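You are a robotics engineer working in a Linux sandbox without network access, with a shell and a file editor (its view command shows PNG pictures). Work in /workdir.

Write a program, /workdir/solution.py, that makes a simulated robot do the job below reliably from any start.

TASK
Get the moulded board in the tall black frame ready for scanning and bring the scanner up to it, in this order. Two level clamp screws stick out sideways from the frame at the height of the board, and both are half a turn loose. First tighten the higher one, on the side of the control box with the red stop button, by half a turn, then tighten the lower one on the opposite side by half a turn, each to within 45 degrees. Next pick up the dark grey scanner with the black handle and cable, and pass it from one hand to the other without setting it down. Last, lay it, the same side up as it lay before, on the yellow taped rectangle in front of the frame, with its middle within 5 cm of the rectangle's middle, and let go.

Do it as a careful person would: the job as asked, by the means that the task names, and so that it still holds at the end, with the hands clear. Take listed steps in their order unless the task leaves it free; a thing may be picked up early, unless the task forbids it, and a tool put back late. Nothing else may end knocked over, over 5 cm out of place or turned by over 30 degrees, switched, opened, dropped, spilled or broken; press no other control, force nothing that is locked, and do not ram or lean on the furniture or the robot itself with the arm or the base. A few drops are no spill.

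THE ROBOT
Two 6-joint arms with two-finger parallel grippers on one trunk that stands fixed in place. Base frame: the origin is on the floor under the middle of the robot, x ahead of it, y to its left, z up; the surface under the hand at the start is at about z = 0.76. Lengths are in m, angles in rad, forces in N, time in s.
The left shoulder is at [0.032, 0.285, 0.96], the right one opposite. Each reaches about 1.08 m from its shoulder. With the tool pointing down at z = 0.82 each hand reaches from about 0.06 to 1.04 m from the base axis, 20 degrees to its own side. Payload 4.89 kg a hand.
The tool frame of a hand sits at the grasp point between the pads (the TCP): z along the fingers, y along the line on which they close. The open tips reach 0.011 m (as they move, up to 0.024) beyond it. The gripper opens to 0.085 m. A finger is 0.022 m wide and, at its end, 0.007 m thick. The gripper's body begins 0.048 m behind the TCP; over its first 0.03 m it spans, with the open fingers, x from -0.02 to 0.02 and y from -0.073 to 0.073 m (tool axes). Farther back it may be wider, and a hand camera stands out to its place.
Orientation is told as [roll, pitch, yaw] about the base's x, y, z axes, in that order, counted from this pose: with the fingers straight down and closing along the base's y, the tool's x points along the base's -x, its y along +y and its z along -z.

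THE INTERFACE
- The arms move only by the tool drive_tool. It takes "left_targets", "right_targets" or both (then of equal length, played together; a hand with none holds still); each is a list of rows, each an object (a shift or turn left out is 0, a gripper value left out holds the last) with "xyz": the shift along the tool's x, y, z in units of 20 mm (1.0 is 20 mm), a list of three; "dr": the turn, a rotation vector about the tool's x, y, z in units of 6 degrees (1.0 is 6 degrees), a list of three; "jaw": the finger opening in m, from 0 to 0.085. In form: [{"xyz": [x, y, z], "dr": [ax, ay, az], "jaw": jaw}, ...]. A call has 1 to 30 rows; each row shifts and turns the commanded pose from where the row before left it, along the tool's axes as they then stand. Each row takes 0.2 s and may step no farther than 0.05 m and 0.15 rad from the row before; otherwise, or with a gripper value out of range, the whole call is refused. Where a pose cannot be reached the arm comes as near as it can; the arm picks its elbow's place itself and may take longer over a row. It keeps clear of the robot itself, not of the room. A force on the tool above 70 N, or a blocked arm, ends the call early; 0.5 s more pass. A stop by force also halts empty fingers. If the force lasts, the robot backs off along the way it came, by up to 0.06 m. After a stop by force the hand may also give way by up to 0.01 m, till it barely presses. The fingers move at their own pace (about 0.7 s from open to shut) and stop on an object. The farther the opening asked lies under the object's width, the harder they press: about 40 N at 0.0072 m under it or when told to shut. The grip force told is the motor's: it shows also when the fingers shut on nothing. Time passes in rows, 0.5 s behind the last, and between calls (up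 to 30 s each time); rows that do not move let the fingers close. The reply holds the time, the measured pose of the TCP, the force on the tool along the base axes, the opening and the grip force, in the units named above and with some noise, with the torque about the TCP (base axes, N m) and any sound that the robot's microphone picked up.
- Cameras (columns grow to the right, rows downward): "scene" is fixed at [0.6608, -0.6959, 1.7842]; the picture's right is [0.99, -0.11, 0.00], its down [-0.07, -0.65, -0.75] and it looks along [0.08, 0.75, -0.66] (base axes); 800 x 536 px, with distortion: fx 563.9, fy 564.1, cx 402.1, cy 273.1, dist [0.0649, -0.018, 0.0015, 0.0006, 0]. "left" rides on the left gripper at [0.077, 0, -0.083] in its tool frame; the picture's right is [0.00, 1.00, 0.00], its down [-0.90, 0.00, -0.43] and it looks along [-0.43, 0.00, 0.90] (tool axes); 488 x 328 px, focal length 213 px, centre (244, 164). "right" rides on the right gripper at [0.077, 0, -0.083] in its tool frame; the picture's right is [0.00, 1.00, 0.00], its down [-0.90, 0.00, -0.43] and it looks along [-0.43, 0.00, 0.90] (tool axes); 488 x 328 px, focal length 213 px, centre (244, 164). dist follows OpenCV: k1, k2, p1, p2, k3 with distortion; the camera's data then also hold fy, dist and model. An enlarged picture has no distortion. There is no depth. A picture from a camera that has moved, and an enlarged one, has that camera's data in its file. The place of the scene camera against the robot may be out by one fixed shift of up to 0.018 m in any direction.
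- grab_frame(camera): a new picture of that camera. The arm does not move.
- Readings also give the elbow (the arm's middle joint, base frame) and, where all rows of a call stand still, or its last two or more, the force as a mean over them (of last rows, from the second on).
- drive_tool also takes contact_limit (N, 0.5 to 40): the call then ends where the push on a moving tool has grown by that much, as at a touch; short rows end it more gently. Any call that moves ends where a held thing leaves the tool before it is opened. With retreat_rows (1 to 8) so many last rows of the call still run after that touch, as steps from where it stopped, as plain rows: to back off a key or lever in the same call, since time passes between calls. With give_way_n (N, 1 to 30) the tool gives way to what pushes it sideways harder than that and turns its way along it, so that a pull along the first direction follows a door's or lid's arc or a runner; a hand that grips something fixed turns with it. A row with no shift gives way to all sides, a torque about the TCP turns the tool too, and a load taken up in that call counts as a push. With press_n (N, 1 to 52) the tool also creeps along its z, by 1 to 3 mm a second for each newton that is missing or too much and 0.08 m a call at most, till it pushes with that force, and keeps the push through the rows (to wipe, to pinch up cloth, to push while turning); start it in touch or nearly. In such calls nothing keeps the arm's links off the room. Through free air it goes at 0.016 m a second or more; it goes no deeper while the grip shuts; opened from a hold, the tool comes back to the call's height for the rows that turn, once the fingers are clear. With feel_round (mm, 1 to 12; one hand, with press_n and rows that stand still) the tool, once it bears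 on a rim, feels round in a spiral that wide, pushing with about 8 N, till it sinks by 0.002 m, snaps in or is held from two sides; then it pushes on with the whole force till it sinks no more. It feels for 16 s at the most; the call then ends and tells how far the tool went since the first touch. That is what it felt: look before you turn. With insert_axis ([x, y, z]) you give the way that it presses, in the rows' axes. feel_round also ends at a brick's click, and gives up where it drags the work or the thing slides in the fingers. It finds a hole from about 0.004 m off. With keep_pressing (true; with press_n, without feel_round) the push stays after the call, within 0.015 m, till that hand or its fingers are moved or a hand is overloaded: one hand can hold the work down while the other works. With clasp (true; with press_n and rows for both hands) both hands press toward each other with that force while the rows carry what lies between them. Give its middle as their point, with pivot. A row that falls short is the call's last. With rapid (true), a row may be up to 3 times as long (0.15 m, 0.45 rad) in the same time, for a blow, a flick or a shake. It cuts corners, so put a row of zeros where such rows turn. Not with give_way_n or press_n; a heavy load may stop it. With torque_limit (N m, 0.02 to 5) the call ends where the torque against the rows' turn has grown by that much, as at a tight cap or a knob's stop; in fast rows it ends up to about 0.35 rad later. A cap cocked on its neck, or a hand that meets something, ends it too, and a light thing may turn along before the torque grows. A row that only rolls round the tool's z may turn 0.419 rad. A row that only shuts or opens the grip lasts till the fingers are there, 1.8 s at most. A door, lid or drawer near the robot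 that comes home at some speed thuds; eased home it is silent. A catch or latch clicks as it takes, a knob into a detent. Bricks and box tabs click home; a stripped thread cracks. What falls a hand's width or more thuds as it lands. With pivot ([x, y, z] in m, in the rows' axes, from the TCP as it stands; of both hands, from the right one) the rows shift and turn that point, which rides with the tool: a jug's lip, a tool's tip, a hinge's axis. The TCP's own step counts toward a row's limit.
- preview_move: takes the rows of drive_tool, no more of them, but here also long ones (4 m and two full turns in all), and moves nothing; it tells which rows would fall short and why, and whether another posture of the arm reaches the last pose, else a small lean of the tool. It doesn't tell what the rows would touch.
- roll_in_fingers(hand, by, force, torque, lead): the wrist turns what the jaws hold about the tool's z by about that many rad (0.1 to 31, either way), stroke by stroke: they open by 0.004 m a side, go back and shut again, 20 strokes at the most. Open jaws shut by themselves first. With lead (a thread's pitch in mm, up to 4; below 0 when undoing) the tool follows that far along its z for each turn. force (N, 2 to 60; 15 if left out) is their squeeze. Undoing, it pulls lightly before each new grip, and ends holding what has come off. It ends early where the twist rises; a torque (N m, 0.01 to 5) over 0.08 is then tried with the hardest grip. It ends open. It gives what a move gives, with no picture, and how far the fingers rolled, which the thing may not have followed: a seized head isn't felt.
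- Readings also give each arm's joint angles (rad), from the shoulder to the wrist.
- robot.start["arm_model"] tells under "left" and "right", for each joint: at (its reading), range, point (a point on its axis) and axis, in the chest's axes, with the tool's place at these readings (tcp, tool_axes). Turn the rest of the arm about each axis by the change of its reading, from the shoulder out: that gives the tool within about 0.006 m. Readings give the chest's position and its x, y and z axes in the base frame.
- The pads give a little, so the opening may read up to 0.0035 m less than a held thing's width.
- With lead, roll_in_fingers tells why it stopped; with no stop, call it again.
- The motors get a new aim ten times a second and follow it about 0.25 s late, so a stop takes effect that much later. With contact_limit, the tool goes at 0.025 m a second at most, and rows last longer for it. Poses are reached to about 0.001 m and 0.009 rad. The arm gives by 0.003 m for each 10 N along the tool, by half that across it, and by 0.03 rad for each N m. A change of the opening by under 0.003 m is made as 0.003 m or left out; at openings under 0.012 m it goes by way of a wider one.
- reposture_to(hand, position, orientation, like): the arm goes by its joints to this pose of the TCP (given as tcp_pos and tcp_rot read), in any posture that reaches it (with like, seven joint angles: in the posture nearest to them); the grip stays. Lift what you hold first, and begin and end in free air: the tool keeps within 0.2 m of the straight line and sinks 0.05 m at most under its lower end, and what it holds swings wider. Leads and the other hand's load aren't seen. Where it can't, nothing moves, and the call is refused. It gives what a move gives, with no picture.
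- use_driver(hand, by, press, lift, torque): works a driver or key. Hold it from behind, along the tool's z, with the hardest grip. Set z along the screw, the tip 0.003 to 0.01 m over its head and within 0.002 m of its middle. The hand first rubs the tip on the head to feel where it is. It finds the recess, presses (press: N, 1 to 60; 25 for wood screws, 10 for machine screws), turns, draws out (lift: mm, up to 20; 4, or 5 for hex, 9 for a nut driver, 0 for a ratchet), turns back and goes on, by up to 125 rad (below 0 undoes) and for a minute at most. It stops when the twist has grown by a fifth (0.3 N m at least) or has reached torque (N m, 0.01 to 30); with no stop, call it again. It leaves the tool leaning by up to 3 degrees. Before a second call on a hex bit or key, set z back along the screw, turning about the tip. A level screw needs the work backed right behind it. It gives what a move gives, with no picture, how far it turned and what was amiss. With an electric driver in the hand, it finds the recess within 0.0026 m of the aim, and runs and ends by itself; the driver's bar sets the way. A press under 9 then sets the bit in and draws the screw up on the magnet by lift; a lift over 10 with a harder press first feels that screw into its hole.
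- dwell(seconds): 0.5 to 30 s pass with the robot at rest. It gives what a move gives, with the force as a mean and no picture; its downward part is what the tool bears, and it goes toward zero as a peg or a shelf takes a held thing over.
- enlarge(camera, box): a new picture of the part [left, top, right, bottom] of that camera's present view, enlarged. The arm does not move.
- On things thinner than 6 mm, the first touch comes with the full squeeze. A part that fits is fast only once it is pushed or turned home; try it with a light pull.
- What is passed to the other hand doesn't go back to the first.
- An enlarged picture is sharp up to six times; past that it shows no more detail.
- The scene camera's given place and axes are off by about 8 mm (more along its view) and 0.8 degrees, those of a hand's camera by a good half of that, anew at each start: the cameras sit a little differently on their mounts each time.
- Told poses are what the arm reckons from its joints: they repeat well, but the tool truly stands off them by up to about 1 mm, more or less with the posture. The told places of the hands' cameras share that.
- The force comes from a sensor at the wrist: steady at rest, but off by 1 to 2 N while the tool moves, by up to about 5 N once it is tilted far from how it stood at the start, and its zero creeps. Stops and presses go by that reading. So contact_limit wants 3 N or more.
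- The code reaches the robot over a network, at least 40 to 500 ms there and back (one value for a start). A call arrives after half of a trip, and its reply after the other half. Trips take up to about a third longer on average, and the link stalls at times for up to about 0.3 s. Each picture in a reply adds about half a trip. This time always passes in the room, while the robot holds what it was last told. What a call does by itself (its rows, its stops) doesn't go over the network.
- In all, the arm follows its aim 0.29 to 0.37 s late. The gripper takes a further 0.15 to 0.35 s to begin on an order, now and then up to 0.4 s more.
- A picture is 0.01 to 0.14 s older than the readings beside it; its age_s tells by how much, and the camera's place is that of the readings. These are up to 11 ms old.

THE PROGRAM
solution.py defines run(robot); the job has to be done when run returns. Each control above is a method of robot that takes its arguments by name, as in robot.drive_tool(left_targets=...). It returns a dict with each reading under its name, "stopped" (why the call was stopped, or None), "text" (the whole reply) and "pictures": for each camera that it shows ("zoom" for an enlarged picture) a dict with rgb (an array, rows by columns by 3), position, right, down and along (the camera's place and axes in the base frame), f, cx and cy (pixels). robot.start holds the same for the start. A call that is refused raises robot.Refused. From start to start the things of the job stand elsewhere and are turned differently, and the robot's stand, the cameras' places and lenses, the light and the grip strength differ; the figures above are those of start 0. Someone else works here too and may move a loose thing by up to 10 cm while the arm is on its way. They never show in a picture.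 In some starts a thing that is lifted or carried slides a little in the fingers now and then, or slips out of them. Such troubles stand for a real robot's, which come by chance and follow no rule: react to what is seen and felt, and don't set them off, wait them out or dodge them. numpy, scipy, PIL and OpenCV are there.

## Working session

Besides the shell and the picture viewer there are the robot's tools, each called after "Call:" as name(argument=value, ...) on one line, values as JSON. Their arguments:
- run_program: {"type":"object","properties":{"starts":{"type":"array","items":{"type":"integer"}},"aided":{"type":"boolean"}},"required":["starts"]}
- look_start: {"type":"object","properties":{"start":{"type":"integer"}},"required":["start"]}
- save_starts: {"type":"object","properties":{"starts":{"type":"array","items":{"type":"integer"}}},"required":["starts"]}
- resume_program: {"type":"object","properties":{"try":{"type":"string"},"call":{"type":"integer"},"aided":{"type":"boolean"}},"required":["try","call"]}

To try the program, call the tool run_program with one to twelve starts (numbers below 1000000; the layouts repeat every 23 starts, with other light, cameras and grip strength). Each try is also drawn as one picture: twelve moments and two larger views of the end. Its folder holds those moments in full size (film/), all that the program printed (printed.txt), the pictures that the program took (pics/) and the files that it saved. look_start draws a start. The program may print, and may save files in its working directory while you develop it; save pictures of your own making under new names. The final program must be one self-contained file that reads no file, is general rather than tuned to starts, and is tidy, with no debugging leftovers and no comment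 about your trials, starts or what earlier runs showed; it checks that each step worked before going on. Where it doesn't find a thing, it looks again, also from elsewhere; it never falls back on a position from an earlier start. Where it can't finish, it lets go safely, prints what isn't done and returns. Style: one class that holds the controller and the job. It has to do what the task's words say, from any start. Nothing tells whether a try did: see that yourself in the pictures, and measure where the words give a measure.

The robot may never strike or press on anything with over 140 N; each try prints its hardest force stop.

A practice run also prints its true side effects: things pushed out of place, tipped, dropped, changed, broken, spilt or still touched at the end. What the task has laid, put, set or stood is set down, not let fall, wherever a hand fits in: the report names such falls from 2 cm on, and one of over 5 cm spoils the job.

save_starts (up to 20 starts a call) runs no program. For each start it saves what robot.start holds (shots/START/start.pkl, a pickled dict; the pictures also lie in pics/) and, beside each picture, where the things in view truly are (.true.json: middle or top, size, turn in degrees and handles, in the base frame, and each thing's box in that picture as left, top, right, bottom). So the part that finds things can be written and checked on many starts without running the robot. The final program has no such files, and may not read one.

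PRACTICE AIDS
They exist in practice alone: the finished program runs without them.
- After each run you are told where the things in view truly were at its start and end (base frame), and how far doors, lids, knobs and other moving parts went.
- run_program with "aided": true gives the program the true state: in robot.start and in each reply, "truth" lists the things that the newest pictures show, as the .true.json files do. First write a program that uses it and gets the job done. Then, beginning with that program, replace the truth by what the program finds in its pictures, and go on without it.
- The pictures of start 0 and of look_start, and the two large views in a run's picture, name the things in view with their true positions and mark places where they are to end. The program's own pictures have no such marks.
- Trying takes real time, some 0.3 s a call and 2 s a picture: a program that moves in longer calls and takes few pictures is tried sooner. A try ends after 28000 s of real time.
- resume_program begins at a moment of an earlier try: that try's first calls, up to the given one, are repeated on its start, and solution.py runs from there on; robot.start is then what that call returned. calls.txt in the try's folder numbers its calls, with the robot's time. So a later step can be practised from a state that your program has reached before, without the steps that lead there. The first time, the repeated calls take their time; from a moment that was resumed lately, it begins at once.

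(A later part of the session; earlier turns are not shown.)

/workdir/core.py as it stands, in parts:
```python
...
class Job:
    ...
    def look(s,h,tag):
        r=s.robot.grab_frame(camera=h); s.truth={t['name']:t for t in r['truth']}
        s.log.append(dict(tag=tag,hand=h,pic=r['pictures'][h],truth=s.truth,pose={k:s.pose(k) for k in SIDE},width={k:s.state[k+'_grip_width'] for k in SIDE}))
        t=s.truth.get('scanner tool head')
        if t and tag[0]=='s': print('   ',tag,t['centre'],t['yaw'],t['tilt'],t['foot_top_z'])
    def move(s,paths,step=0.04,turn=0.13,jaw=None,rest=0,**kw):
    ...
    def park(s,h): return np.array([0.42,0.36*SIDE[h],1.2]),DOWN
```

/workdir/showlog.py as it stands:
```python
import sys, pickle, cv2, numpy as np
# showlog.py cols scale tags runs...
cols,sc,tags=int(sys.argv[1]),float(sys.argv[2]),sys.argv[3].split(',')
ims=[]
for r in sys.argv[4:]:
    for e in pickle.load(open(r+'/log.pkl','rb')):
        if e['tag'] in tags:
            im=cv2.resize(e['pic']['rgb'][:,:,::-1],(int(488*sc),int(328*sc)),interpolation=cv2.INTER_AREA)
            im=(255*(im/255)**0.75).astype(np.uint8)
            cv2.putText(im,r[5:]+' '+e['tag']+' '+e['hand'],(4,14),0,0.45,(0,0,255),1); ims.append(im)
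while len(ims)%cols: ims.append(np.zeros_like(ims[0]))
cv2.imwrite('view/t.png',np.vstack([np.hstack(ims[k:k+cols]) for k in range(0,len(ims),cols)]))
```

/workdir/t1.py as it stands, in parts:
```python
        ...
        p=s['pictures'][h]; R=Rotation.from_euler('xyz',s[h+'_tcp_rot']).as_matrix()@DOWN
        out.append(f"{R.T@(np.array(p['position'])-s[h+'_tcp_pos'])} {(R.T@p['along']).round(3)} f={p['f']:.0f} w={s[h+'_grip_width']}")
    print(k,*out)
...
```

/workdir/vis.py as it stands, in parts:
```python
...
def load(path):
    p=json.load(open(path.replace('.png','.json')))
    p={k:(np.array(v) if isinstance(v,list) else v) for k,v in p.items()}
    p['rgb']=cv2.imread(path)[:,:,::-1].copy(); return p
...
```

View /workdir/view/t.png

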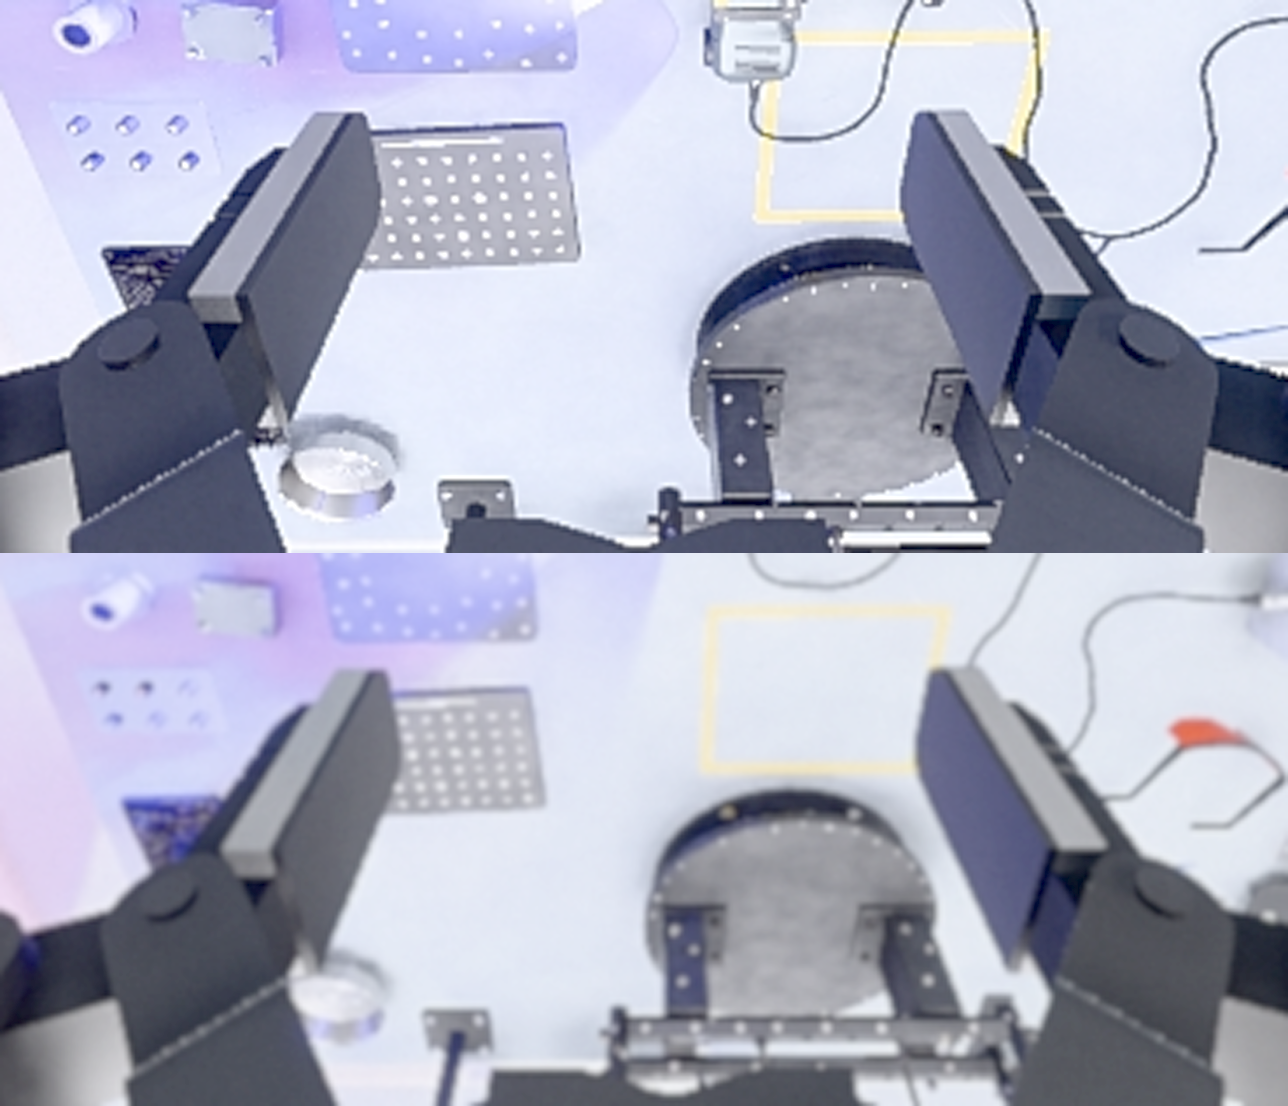

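```bash
cd /workdir; cat > lib.py <<'EOF'
import itertools
import cv2
import numpy as np
from scipy.spatial.transform import Rotation
X, Y, Z = np.eye(3)
DOWN = np.diag([-1.0, 1.0, -1.0])
def rot(axis, degrees):
    return Rotation.from_rotvec(np.radians(degrees) * np.asarray(axis, float)).as_matrix()
def box(xs, ys, zs):
    return np.array(list(itertools.product(xs, ys, zs)), float)
def rod(radius, y0, y1, x=0.0):
    a = np.linspace(0, 2 * np.pi, 36, endpoint=False)
    return np.array([[x + radius * np.cos(t), y, radius * np.sin(t)] for y in (y0, y1) for t in a])
def placed(pose, points):
    return pose[0] + points @ pose[1].T
def project(view, points):
    local = (points - view['position']) @ view['axes']
    return local[..., :2] / np.maximum(local[..., 2:], 0.005) * view['f'] + view['centre']
def sample(image, pixels, outside=0):
    pixels = pixels.astype(np.float32)
    return cv2.remap(image, pixels[..., 0], pixels[..., 1], cv2.INTER_LINEAR, borderValue=outside)
def cover(view, solids):
    mask = np.zeros(view['grey'].shape, np.uint8)
    for solid in solids:
        hull = cv2.convexHull(project(view, solid).astype(np.float32))
        cv2.fillConvexPoly(mask, np.round(hull * 8).astype(np.int32), 1, shift=3)
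    return mask
def outline(view, solids):
    points, normals = [], []
    for solid in solids:
        pixels = project(view, solid)
        ring = cv2.convexHull(pixels.astype(np.float32), returnPoints=False)[:, 0]
        ring = np.append(ring, ring[0])
        sides = np.diff(pixels[ring], axis=0)
        lengths = np.linalg.norm(sides, axis=1)
        way = np.append(0, np.cumsum(lengths))
        at = np.arange(1, way[-1], 2.0)
        k = np.searchsorted(way, at) - 1
        share = ((at - way[k]) / lengths[k])[:, None]
        points.append(solid[ring[k]] * (1 - share) + solid[ring[k + 1]] * share)
        normals.append(sides[k, ::-1] * [1, -1] / lengths[k, None])
    points, normals = np.vstack(points), np.vstack(normals)
    pixels = project(view, points)[:, None] + normals[:, None] * np.array([-2, 2.5])[:, None]
    free = (sample(cover(view, solids), pixels, 1)[:, 1] == 0) & ~sample(view['hidden'], pixels, 1).any(axis=1)
    return points[free], normals[free]
def edges(view, points, normals, reach):
    steps = np.arange(-reach - 1.5, reach + 1.6, 0.5)
    pixels = project(view, points)[:, None] + normals[:, None] * steps[:, None]
    profile = sample(view['grey'], pixels)
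    rise = profile[:, 4:] - profile[:, :-4]
    peak = (rise[:, 1:-1] >= rise[:, :-2]) & (rise[:, 1:-1] >= rise[:, 2:])
    best = np.argmax(peak * rise[:, 1:-1] * (1 - 0.5 * (steps[3:-3] / reach) ** 2), axis=1)
    a, b, c = (rise[np.arange(len(best)), best + k] for k in range(3))
    offset = steps[3 + best] + np.clip(0.25 * (c - a) / np.maximum(2 * b - a - c, 1e-3), -0.25, 0.25)
    return offset, np.clip((b - 8) / 25, 0, 1) * peak.any(axis=1)
def fit(views, solids, pose, slack, reaches=(12, 8, 5, 3, 3, 2)):
    """returns pose, share of outline matched"""
    slack = np.append(slack, 0.5)
    state = np.zeros(7)
    def moved():
        d = state * slack
        return pose[0] + pose[1] @ d[:3], pose[1] @ Rotation.from_rotvec(d[3:6]).as_matrix()
    for reach in reaches:
        now = moved()
        rows, misses, weights = [], [], []
        for view in views:
            points, normals = outline(view, [placed(now, s) for s in solids])
            if len(points) < 8:
                continue
            miss, weight = edges(view, points, normals, reach)
            flows = list(pose[1].T) + [np.cross(axis, points - now[0]) for axis in pose[1].T]
            pixels = project(view, points)
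            slopes = [((project(view, points + 1e-5 * flow) - pixels) * normals).sum(axis=1) / 1e-5 for flow in flows]
            rows.append(np.column_stack(slopes + [np.ones(len(points))]) * slack)
            misses.append(miss - state[6] * slack[6])
            weights.append(weight)
        if not rows:
            return pose, 0.0
        rows, misses, weights = np.vstack(rows), np.concatenate(misses), np.concatenate(weights)
        step = np.zeros(7)
        for scale in (reach, reach / 2, reach / 3, reach / 3):
            trust = weights / (1 + ((misses - rows @ step) / scale) ** 2) ** 2
            step = np.linalg.solve(rows.T * trust @ rows + 4 * np.eye(7), rows.T * trust @ misses - 4 * state)
        state += step
    fit.dbg = (misses - rows @ step, weights, state[6]*0.5)
    return moved(), float(np.mean(weights * (abs(misses - rows @ step) < 1.5)))
def make_view(pic, shift=np.zeros(3)):
    axes = np.column_stack([pic['right'], pic['down'], pic['along']])
    rgb = np.asarray(pic['rgb'], np.float32)
    return dict(rgb=rgb, grey=cv2.GaussianBlur(rgb.mean(axis=2), (0, 0), 0.6), axes=axes, position=np.asarray(pic['position']) + axes @ shift,
                f=pic['f'], centre=np.array([pic['cx'], pic['cy']]) - 0.5, hidden=np.zeros(rgb.shape[:2], np.uint8))
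def draw(view, solids, pose, sc=2, crop=None):
    im = cv2.resize(view['rgb'][:, :, ::-1], None, fx=sc, fy=sc, interpolation=cv2.INTER_CUBIC).clip(0, 255)
    im = (255 * (im / 255) ** 0.7).astype(np.uint8)
    cs,_=cv2.findContours(cv2.resize(view['hidden'],im.shape[1::-1],interpolation=cv2.INTER_NEAREST),cv2.RETR_LIST,cv2.CHAIN_APPROX_NONE)
    cv2.drawContours(im,cs,-1,(0,200,0),1)
    pts, _ = outline(view, [placed(pose, s) for s in solids])
    uv=(project(view, pts) + 0.5) * sc - 0.5
    for u in uv:
        cv2.circle(im, tuple(np.round(u*4).astype(int)), 3, (0, 0, 255), -1, shift=2)
    if crop:
        c=(uv.min(0)+uv.max(0))/2 if len(uv) else np.array(im.shape[1::-1])/2
        im=cv2.getRectSubPix(im,crop,tuple(np.round(c).astype(float)))
    return im
def sheet(ims, cols, name='view/t.png'):
    ims=list(ims)
    while len(ims)%cols: ims.append(np.zeros_like(ims[0]))
    cv2.imwrite(name,np.vstack([np.hstack(ims[k:k+cols]) for k in range(0,len(ims),cols)]))
EOF
cat > t2.py <<'EOF'
from lib import *
import pickle
from scipy.optimize import minimize
np.set_printoptions(precision=4,suppress=True,linewidth=200)
V=[]
CAM=np.array([0.0768,0,-0.0829]); AX=np.column_stack([Y,[-0.9027,0,-0.4303],[-0.4303,0,0.9027]])
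for k in range(23):
    s=pickle.load(open(f'shots/{k}/start.pkl','rb'))
    for h in ('left','right'):
        v=make_view(s['pictures'][h]); v['position']=CAM; v['axes']=AX; V.append(v)
def pads(a=0.011,y=0.0426,t=0.0075,z=0.007):
    return [box((-a,a),(s*y,s*(y+t)),(z-0.0375,z)) for s in (1,-1)]
def rest(y=0.0426,z=0.007):
    return [box((-0.02,0.02),(s*(y+0.006),s*(y+0.04)),(z-0.08,z-0.03)) for s in (1,-1)]+[box((-0.012,0.012),(s*(y+0.006),s*(y+0.02)),(z-0.04,z-0.006)) for s in (1,-1)]
def go(P):
    T=[];Q=[];E=[];S=[]
    for v in V:
        pose=(np.zeros(3),np.eye(3))
        v['hidden']=cover(v,rest())
        p1,q=fit([v],P,pose,[0.004]*3+[0]*3,reaches=(16,12,8,5))
        v['hidden']=cover(v,[placed(p1,r) for r in rest()])
        p1,q=fit([v],P,p1,[0.004]*3+[0]*3,reaches=(4,3,2))
        T.append(p1[0]);Q.append(q); m,w,sw=fit.dbg; E.append(np.sqrt(np.sum(w*np.minimum(m**2,1))/w.sum())); S.append(sw)
    return np.array(T),np.array(Q),np.array(E),np.array(S)
for kw in [{},dict(a=0.0105),dict(a=0.0115),dict(t=0.007),dict(t=0.008)]:
    T,Q,E,S=go(pads(**kw)); print(kw,T.mean(0),T.std(0),Q.mean(),E.mean(),S.mean(),S.std())
T,Q,E,S=go(pads()); print(Q.round(2))
o=np.argsort(Q)
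sheet([draw(V[i],pads(),(T[i],np.eye(3)),2.5,(720,280)) for i in list(o[:6])+list(o[-2:])],2)
EOF
python3 t2.py
```

```text
{} [-0.0002 -0.      0.0031] [0.0031 0.0031 0.0053] 0.7354130142408869 0.4592480208879035 -0.0981947332869026 0.10947870366309849
{'a': 0.0105} [-0.0009 -0.0001  0.003 ] [0.0032 0.0031 0.0052] 0.8320131548072981 0.49817236539795806 -0.2559707816295514 0.08944920145361401
{'a': 0.0115} [ 0.0002 -0.      0.0032] [0.0031 0.003  0.0053] 0.7090341727370801 0.42393162237941795 -0.04915184528084627 0.044800429246435056
{'t': 0.007} [-0.0002 -0.0001  0.0033] [0.0031 0.003  0.0052] 0.7589695946029995 0.45567101199629495 -0.15056994126596218 0.09815741194213766
{'t': 0.008} [-0.0003 -0.0001  0.003 ] [0.0031 0.0031 0.0053] 0.7292775887510051 0.46215531658178893 -0.0926669289539521 0.08442634319261029
[0.61 0.71 0.71 0.8  0.71 0.79 0.56 0.8  0.69 0.79 0.77 0.77 0.79 0.78 0.78 0.8  0.79 0.75 0.81 0.72 0.75 0.65 0.81 0.51 0.79 0.79 0.74 0.81 0.78 0.78 0.66 0.65 0.3  0.7  0.78 0.77 0.81 0.81 0.74
 0.77 0.78 0.72 0.8  0.79 0.71 0.71]
```

View /workdir/view/t.png

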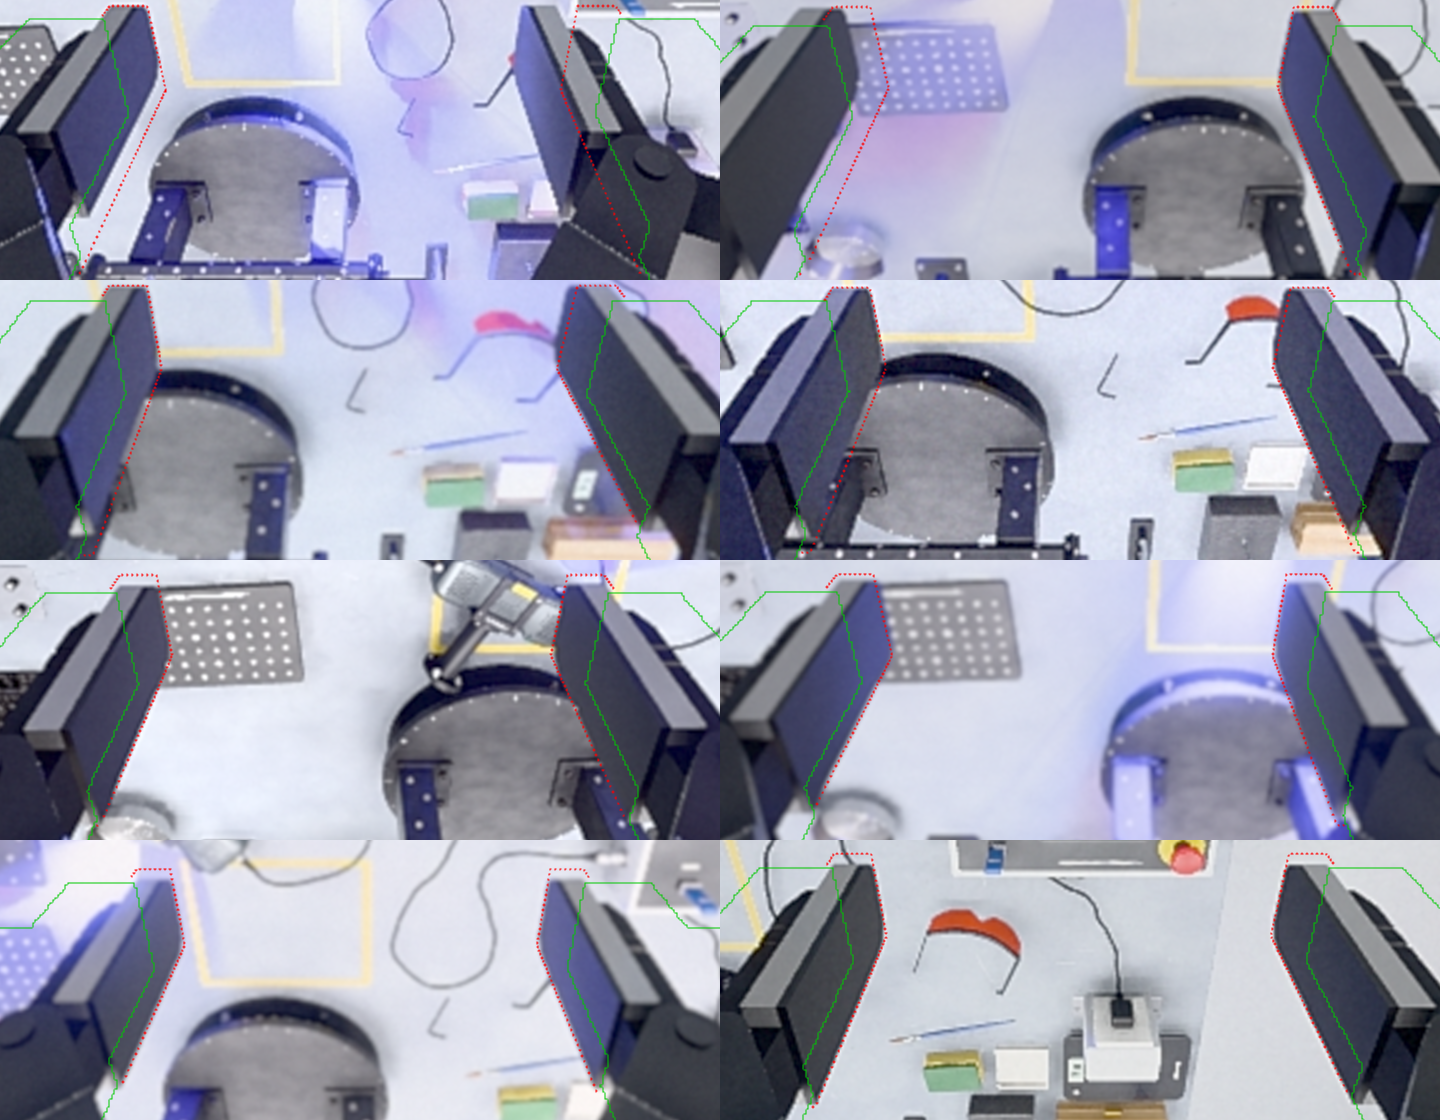

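```bash
cd /workdir; cat > e11.py <<'EOF'
    def zoom(s,h,b,tag):
        r=s.robot.enlarge(camera=h,box=b); s.log.append(dict(tag=tag,hand=h,pic=r['pictures']['zoom'],truth=s.truth,pose={k:s.pose(k) for k in SIDE},width={k:s.state[k+'_grip_width'] for k in SIDE}))
def run(robot):
  s=Job(robot)
  try:
    s.truth=T={t['name']:t for t in robot.start['truth']}
    t=T['scanner tool head']; S=rot(Z,t['yaw']); o=np.array(t['centre'])+S@[0.014,0,-0.002]
    s.move({h:(np.array([0.62,0.28*SIDE[h],1.17]),rot(Y,10)@axes(X,Y*SIDE[h])) for h in SIDE})
    for h,name in (('left','upper clamp screw'),('right','lower clamp screw')):
        H=np.array(T[name]['handles'][0]); out=Y*SIDE[h]
        def at(deg,back=0.006,inw=0):
            R=rot(Y,deg)@axes(X,out); return H-R[:,2]*back-out*inw,R
        for deg,back,inw in ((10,0.12,0.08),(-13,0.06,0.04),(32,0.06,0.04),(10,0.06,0.0),(10,0.006,0)):
            s.move({h:at(deg,back,inw)},rest=1); s.look(h,'near')
        s.zoom(h,[203,206,285,261],'head')
        s.move({h:[at(10,0.3),s.park(h)]})
    h='left'
    for yaw,tilt,dist in ((0,-25,0.2),(0,25,0.2),(0,-70,0.2),(60,-25,0.2),(90,-65,0.22),(90,20,0.2),(150,-25,0.18),(150,20,0.18),(40,-25,0.3),(-60,-25,0.2),(-90,-60,0.22),(-90,20,0.2),(-150,-25,0.18),(-150,30,0.18)):
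        R=rot(Z,yaw)@rot(Y,tilt+25)@DOWN
        p=o-R@np.array([-0.43,0,0.903])*dist-R@np.array([0.077,0,-0.083])-R@np.array([0.903,0,0.43])*0.04
        p[2]=max(p[2],0.87)
        s.move({h:(p,R)},rest=1); s.look(h,'orbit')
        if (yaw,tilt)==(0,25):
            s.zoom(h,[80,185,230,300],'pad'); s.zoom(h,[270,185,420,300],'pad')
    print({k:(v if k!='rgb' else v.shape) for k,v in s.log[5]['pic'].items()})
  finally: pickle.dump(s.log,open('log.pkl','wb'))
EOF
cat core.py e11.py > solution.py
```

```text
(no output)
```

Call:
run_program(starts=[1,4], aided=true)

```text
start 1: the program ran to its end; ended at 78 s after 55 calls; force stops 0; side effects: none; picture: runs/015_start1/film.png
truly, at the start (base frame, m): upper clamp screw middle [1.066, 0.232, 1.168], turned to 180.0 degrees (shut 0.0, open 720.0); lower clamp screw middle [1.065, -0.24, 1.121], turned to 180.0 degrees (shut 0.0, open 720.0); scanner tool head middle [0.621, -0.076, 0.792], turned -178.0 degrees; taped scan spot top [0.795, 0.02, 0.76], turned -90.0 degrees
truly, at the end (base frame, m): upper clamp screw middle [1.066, 0.232, 1.168], turned to 180.0 degrees (shut 0.0, open 720.0); lower clamp screw middle [1.065, -0.24, 1.121], turned to 180.0 degrees (shut 0.0, open 720.0); scanner tool head middle [0.621, -0.076, 0.792], turned -178.0 degrees; taped scan spot top [0.795, 0.02, 0.76], turned -90.0 degrees; scan button middle [0.535, -0.094, 0.789], slid to -0.0 (shut 0.0, open 0.003); target plate middle [0.61, -0.4, 0.764], turned -90.0 degrees; scanner lead middle [0.762, 0.165, 0.767]
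truly, parts that move: upper clamp screw turns from 0 (shut) to 720 (open) degrees: 180 at the start, 180 to 180 on the way, 180 at the end; lower clamp screw turns from 0 (shut) to 720 (open) degrees: 180 at the start, 180 to 180 on the way, 180 at the end; power switch turns from -13 (shut) to 13 (open) degrees: 13 at the start, 13 to 13 on the way, 13 at the end; scan button slides from 0 (shut) to 3 (open) mm: -0 at the start, -0 to -0 on the way, -0 at the end; long clamp pad slides from 0 (shut) to 2 (open) mm: 0 at the start, 0 to 0 on the way, 0 at the end; long clamp screw turns from 0 (shut) to 720 (open) degrees: 0 at the start, 0 to 0 on the way, 0 at the end; target frame turns from 0 (shut) to 270 (open) degrees: 0 at the start, 0 to 0 on the way, 0 at the end; lower clamp pad slides from 0 (shut) to 2 (open) mm: 0.6 at the start, 0.6 to 0.6 on the way, 0.6 at the end
{'position': array([0.9786, 0.3346, 1.1828]), 'right': array([ 0.1722, -0.    ,  0.985 ]), 'down': array([-0.4212, -0.9039,  0.0736]), 'along': array([ 0.8905, -0.4276, -0.1558]), 'f': 1267.1, 'cx': 244.0, 'cy': -249.6, 'age_s': 0.037, 'rgb': (328, 488, 3)}

start 4: the program ran to its end; ended at 79 s after 55 calls; force stops 0; side effects: none; picture: runs/015_start4/film.png
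truly, at the start (base frame, m): upper clamp screw middle [1.066, 0.232, 1.168], turned to 180.0 degrees (shut 0.0, open 720.0); lower clamp screw middle [1.065, -0.24, 1.121], turned to 180.0 degrees (shut 0.0, open 720.0); scanner tool head middle [0.558, 0.02, 0.792], turned 88.0 degrees; taped scan spot top [0.795, 0.02, 0.76], turned -90.0 degrees
truly, at the end (base frame, m): upper clamp screw middle [1.066, 0.232, 1.168], turned to 180.0 degrees (shut 0.0, open 720.0); lower clamp screw middle [1.065, -0.24, 1.121], turned to 180.0 degrees (shut 0.0, open 720.0); scanner tool head middle [0.558, 0.02, 0.792], turned 88.0 degrees; taped scan spot top [0.795, 0.02, 0.76], turned -90.0 degrees; scan button middle [0.546, 0.107, 0.789], slid to -0.0 (shut 0.0, open 0.003); scanner lead middle [0.622, 0.141, 0.779]; target plate middle [0.61, -0.4, 0.764], turned -90.0 degrees
truly, parts that move: upper clamp screw turns from 0 (shut) to 720 (open) degrees: 180 at the start, 180 to 180 on the way, 180 at the end; lower clamp screw turns from 0 (shut) to 720 (open) degrees: 180 at the start, 180 to 180 on the way, 180 at the end; power switch turns from -13 (shut) to 13 (open) degrees: 13 at the start, 13 to 13 on the way, 13 at the end; scan button slides from 0 (shut) to 3 (open) mm: -0 at the start, -0 to -0 on the way, -0 at the end; save button slides from 0 (shut) to 3 (open) mm: -0 at the start, -0 to -0 on the way, -0 at the end; upper clamp pad slides from 0 (shut) to 2 (open) mm: 0.6 at the start, 0.6 to 0.6 on the way, 0.6 at the end; long clamp pad slides from 0 (shut) to 2 (open) mm: 0 at the start, 0 to 0 on the way, 0 at the end; long clamp screw turns from 0 (shut) to 720 (open) degrees: 0 at the start, 0 to 0 on the way, 0 at the end
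{'position': array([0.9788, 0.3337, 1.1831]), 'right': array([ 0.173 , -0.0001,  0.9849]), 'down': array([-0.4246, -0.9023,  0.0745]), 'along': array([ 0.8887, -0.4311, -0.1562]), 'f': 1267.1, 'cx': 244.0, 'cy': -249.6, 'age_s': 0.043, 'rgb': (328, 488, 3)}
```

```bash
cd /workdir; python3 showlog.py 4 0.8 head,pad runs/015_start1 runs/015_start4; cp view/t.png view/t1.png; python3 showlog.py 4 0.8 orbit runs/015_start1
```

```text
(no output)
```

View /workdir/view/t1.png

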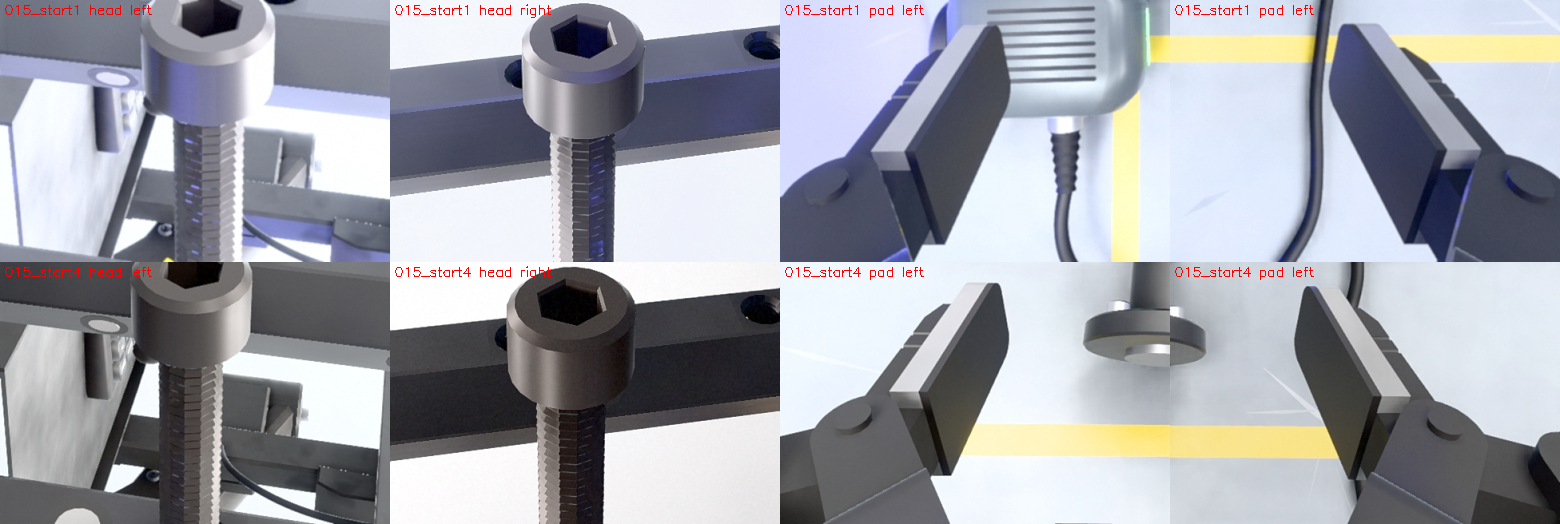

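View /workdir/view/t.png

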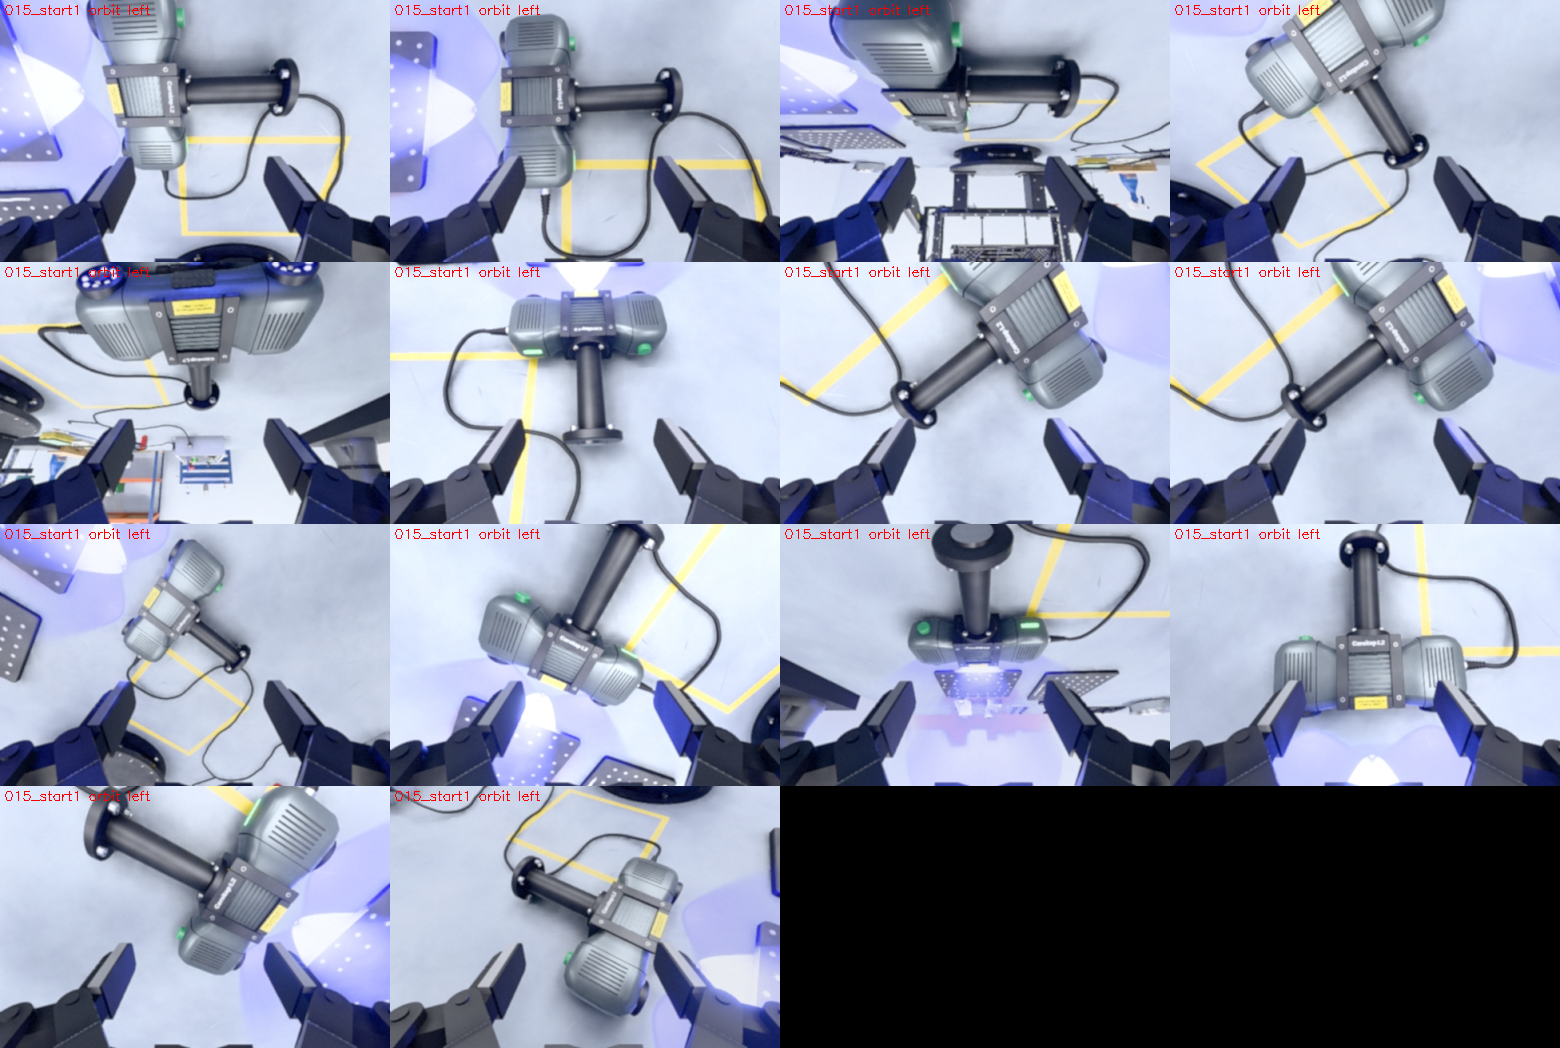

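```bash
cd /workdir; sed -i "s/local = (points - view\['position'\])/local = (points[..., :3] - view['position'])/" lib.py; cat >> lib.py <<'EOF'
def grid(*spans):
    return box(*(np.arange(-half, half + step / 2, step) for half, step in spans))
def contrast(views, solids, pose, shifts, margin=2.0):
    total = np.zeros(len(shifts))
    for view in views:
        points, normals = outline(view, [placed(pose, s) for s in solids])
        if len(points):
            pixels = project(view, points + shifts[:, None])
            inner, outer = (sample(view['grey'], pixels + k * normals, 128) for k in (-margin, margin))
            total += np.clip((outer - inner) / 60, -1, 1).mean(axis=1)
    return total / len(views)
def pads(a=0.011,y=0.0426,t=0.0075,z=0.007,r=0.003):
    arc=[(s*(a-r+r*np.cos(k)),z-r+r*np.sin(k)) for s in (1,-1) for k in np.linspace(0,np.pi/2,5)]+[(a,z-0.036),(-a,z-0.036)]
    return [np.array([[x,s*yy,zz] for x,zz in arc for yy in (y,y+t)]) for s in (1,-1)]
def rest(y=0.0426,z=0.007):
    return [np.vstack([box((-0.018,0.018),(s*(y+0.004),s*(y+0.022)),(z-0.045,)),box((-0.02,0.02),(s*0.008,s*0.075),(-0.075,))]) for s in (1,-1)]+[box((-0.009,0.009),(s*(y+0.008),s*(y+0.017)),(z-0.045,z-0.003)) for s in (1,-1)]
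CAM=np.array([0.0768,0,-0.0829]); AX=np.column_stack([Y,[-0.9027,0,-0.4303],[-0.4303,0,0.9027]])
def calib(pics,P=None):
    P=P or pads()
    v=make_view(pics[0]); v['grey']=np.max([make_view(p)['grey'] for p in pics],axis=0); v['position']=CAM; v['axes']=AX
    v['hidden']=cover(v,rest())
    g=grid((0.012,0.001),(0.012,0.001),(0.02,0.002))@AX.T
    p1=(g[np.argmax(contrast([v],P,(np.zeros(3),np.eye(3)),g))],np.eye(3))
    v['hidden']=cover(v,[placed(p1,r) for r in rest()])
    p1,q=fit([v],P,p1,[0.004]*3+[0,0,0.005],reaches=(4,3,2))
    calib.v=v; calib.p=p1
    return p1,q
EOF
cat > t2.py <<'EOF'
from lib import *
import pickle
np.set_printoptions(precision=4,suppress=True,linewidth=200)
V=[pickle.load(open(f'shots/{k}/start.pkl','rb'))['pictures'][h] for k in range(23) for h in ('left','right')]
def go(P):
    T=[];Q=[];E=[];S=[];D=[]
    for v in V:
        p1,q=calib([v],P); D.append((calib.v,p1))
        T.append(np.r_[p1[0]@AX,p1[1][1,0]]);Q.append(q); m,w,sw=fit.dbg; E.append(np.sqrt(np.sum(w*np.minimum(m**2,1))/w.sum())); S.append(sw)
    return np.array(T),np.array(Q),np.array(E),np.array(S),D
for kw in [dict(a=0.0105),dict(a=0.0115),dict(t=0.007),dict(t=0.008),dict(r=0.002),dict(r=0.004),{}]:
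    T,Q,E,S,D=go(pads(**kw)); print(kw,T.mean(0),T.std(0),np.array([Q.mean(),E.mean(),S.mean(),S.std()]))
print(Q.round(2))
o=np.argsort(Q)
sheet([draw(D[i][0],pads(),D[i][1],2.5,(720,280)) for i in list(o[:2])+list(o[-2:])],2)
EOF
python3 t2.py
```

```text
{'a': 0.0105} [-0.0003 -0.0008  0.0033 -0.    ] [0.0033 0.003  0.0055 0.0015] [ 0.862   0.3957 -0.069   0.1204]
{'a': 0.0115} [-0.0003 -0.0013  0.0024  0.    ] [0.0034 0.0031 0.0055 0.0006] [ 0.7312  0.5462 -0.1208  0.1472]
{'t': 0.007} [-0.0003 -0.0008  0.0029  0.    ] [0.0034 0.003  0.0055 0.0006] [ 0.8682  0.4838 -0.2456  0.1045]
{'t': 0.008} [-0.0003 -0.0009  0.0028  0.    ] [0.0034 0.003  0.0054 0.0006] [ 0.8306  0.4903 -0.1915  0.0824]
{'r': 0.002} [-0.0003 -0.0007  0.0028 -0.    ] [0.0034 0.003  0.0055 0.0006] [ 0.8261  0.5525 -0.332   0.1223]
{'r': 0.004} [-0.0003 -0.0011  0.003  -0.    ] [0.0033 0.003  0.0054 0.0011] [ 0.8519  0.4313 -0.1235  0.1243]
{} [-0.0003 -0.0009  0.0029  0.    ] [0.0034 0.003  0.0054 0.0006] [ 0.8435  0.5018 -0.2332  0.1092]
[0.74 0.77 0.82 0.78 0.8  0.89 0.71 0.8  0.79 0.89 0.84 0.9  0.93 0.85 0.9  0.87 0.95 0.87 0.87 0.79 0.84 0.81 0.89 0.84 0.87 0.93 0.8  0.88 0.86 0.83 0.78 0.75 0.92 0.84 0.88 0.82 0.94 0.84 0.85
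 0.93 0.84 0.78 0.94 0.88 0.8  0.69]
```

View /workdir/view/t.png

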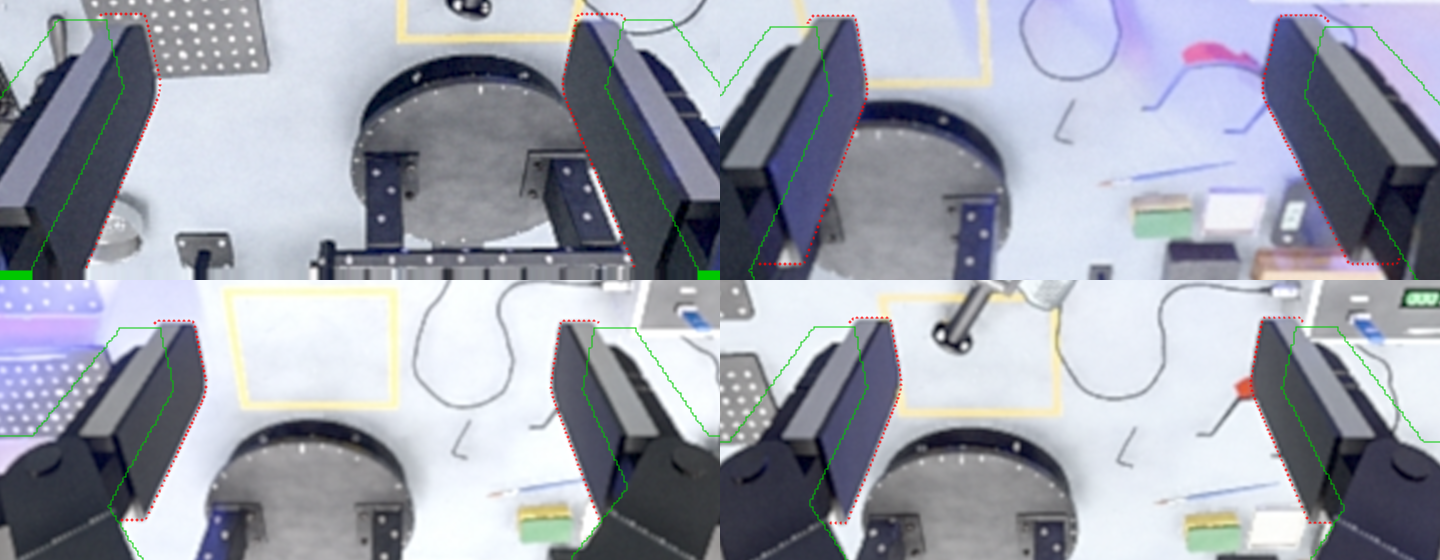

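```bash
cd /workdir; cat > t3.py <<'EOF'
from lib import *
import pickle
np.set_printoptions(precision=4,suppress=True,linewidth=200)
BALL=np.array([[np.cos(a)*np.cos(b),np.sin(a)*np.cos(b),np.sin(b)] for a in np.radians(np.arange(0,360,30)) for b in np.radians(np.arange(-90,91,30))])
def rounded(xs,ys,zs,r):
    c=box(*[(a+r,b-r) for a,b in (xs,ys,zs)])
    return (c[:,None]+r*BALL).reshape(-1,3)
names='rh rf f0 f1 ri cu c0 c1 cz q0 q1 p0 p1 pz pr n0 n1 nz nr ul rl l1 a r z t'.split()
th0=np.array([0.015,0.0315,-0.098,-0.088,0.025,0.031,0.02,0.092,0.028,0.046,0.1,0.02,0.092,0.028,0.014,0.028,0.088,0.022,0.01,0.072,0.017,0.098,0.0105,0.0035,0.01,0.0075])
def scanner(th):
    rh,rf,f0,f1,ri,cu,c0,c1,cz,q0,q1,p0,p1,pz,pr,n0,n1,nz,nr,ul,rl,l1=th[:22]
    pod=np.vstack([rounded((q0,q1),(p0,p1),(-pz,pz),pr),rounded((0.02,0.05),(n0,n1),(-nz,nz),nr)])
    return [rod(rh,f1,0.012),rod(rf,f0,f1),rod(ri,0.012,c0),box((-cu,cu),(c0,c1),(-cz,cz)),pod,pod*[-1,1,1],rod(rl,0.085,l1,ul),rod(rl,0.085,l1,-ul)]
runs=[]
for r in ('runs/015_start1','runs/015_start4'):
    L=[e for e in pickle.load(open(r+'/log.pkl','rb')) if e['tag']=='orbit']
    p1,q=calib([e['pic'] for e in L],pads(a=0.0105,r=0.0035,z=0.01)); print(p1[0]@AX,q)
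    print('cam in tool sd',np.std([e['pose']['left'][1].T@(e['pic']['position']-e['pose']['left'][0]) for e in L],axis=0),np.mean([e['pose']['left'][1].T@(e['pic']['position']-e['pose']['left'][0]) for e in L],axis=0))
    t=L[0]['truth']['scanner tool head']; S=rot(Z,t['yaw']); o=np.array(t['centre'])+S@[0.014,0,-0.002]
    hid=cv2.dilate(cover(calib.v,[placed(p1,s) for s in pads(z=0.01)+rest(z=0.01)]),np.ones((5,5),np.uint8))
    vs=[make_view(e['pic']) for e in L]
    for v in vs: v['hidden']=hid
    runs.append(dict(views=vs,pv=calib.v,pose=(o,S),m0=p1[0]@AX))
n=len(th0); x=np.r_[th0,np.concatenate([np.r_[r['m0'],np.zeros(9)] for r in runs])]; x0=x.copy()
sig=np.r_[np.full(n,0.002),np.tile([0.005]*3+[0.008]*3+[0.003]*3+[0.02]*3,2)]
def local(x,i,v,pad):
    m=x[n+12*i:n+12*i+12]; o,S=runs[i]['pose']
    if pad: sol=pads(a=x[22],r=x[23],z=x[24],t=x[25])
    else: sol=[placed((o+S@m[6:9],S@Rotation.from_rotvec(m[9:]).as_matrix()),s) for s in scanner(x)]
    return [((s-v['position'])@v['axes']+m[:3])@Rotation.from_rotvec(m[3:6]).as_matrix().T for s in sol]
for reach in (8,6,4,3,3,2,2,2):
    A=[];b=[];W=[]
    for i,r in enumerate(runs):
        for v in r['views']+[r['pv']]:
            pad=v is r['pv']; base=local(x,i,v,pad); K=list(range(n))+list(range(n+12*i,n+12*i+12))
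            alt=[local(x+1e-5*np.eye(len(x))[k],i,v,pad) for k in K]
            sol=[np.hstack([base[j]]+[a[j] for a in alt]) for j in range(len(base))]
            w=dict(v,position=np.zeros(3),axes=np.eye(3))
            P,N=outline(w,sol); m,wt=edges(w,P,N,reach)
            J=np.zeros((len(P),len(x))); uv=project(w,P)
            for c,k in enumerate(K): J[:,k]=((project(w,P[:,3+3*c:])-uv)*N).sum(1)/1e-5
            A.append(J*sig);b.append(m);W.append(wt)
    A=np.vstack(A);b=np.concatenate(b);W=np.concatenate(W); st=np.zeros(len(x))
    for sc in (reach,reach/2,reach/3,reach/3):
        t=W/(1+((b-A@st)/sc)**2)**2; st=np.linalg.solve(A.T*t@A+4*np.eye(len(x)),A.T*t@b-4*(x-x0)/sig)
    x+=st*sig; print(reach,np.mean(W*(abs(b-A@st)<1.5)),np.median(abs(b-A@st)))
print({k:round(float(v),4) for k,v in zip(names,x)})
for i in range(2): print(x[n+12*i:n+12*i+12])
ims=[]
for i,k in ((0,1),(0,4),(0,5),(1,9),(1,2),(1,12)):
    v=runs[i]['views'][k]; ims.append(draw(dict(v,position=np.zeros(3),axes=np.eye(3)),local(x,i,v,False),(np.zeros(3),np.eye(3)),1.6,(520,400)))
sheet(ims,3)
EOF
time python3 t3.py
```

```text
[ 0.0031 -0.0053 -0.0058] 0.8410480618476868
cam in tool sd [0.0006 0.0005 0.0003] [ 0.0784  0.     -0.082 ]
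[-0.0013 -0.0039  0.0056] 0.8537009954452515
cam in tool sd [0.0004 0.0005 0.0003] [ 0.0769 -0.0001 -0.0826]
8 0.73177385 0.4349667170920801
6 0.7867726 0.35382872966722173
4 0.7907495 0.3390430574846685
3 0.78954643 0.3311748584054517
3 0.7905576 0.33222447720994797
2 0.7873155 0.32377913492280413
2 0.78656423 0.3258657517810817
2 0.78656447 0.326005639176482
{'rh': 0.0152, 'rf': 0.0311, 'f0': -0.097, 'f1': -0.0892, 'ri': 0.0253, 'cu': 0.0328, 'c0': 0.0183, 'c1': 0.0909, 'cz': 0.0255, 'q0': 0.0445, 'q1': 0.1005, 'p0': 0.0178, 'p1': 0.0925, 'pz': 0.0271, 'pr': 0.0183, 'n0': 0.0319, 'n1': 0.0891, 'nz': 0.0205, 'nr': 0.012, 'ul': 0.072, 'rl': 0.0177, 'l1': 0.0977, 'a': 0.0112, 'r': 0.0041, 'z': 0.0103, 't': 0.0067}
[ 0.0024 -0.0068 -0.0063 -0.0038  0.0053 -0.0019  0.0013  0.0018 -0.0026 -0.0343 -0.0024  0.0008]
[-0.0005 -0.0036  0.0048  0.0014 -0.003   0.01    0.0004  0.0005 -0.0008 -0.0329  0.0004 -0.0062]
real	0m9.562s
user	0m10.378s
sys	0m0.242s
```

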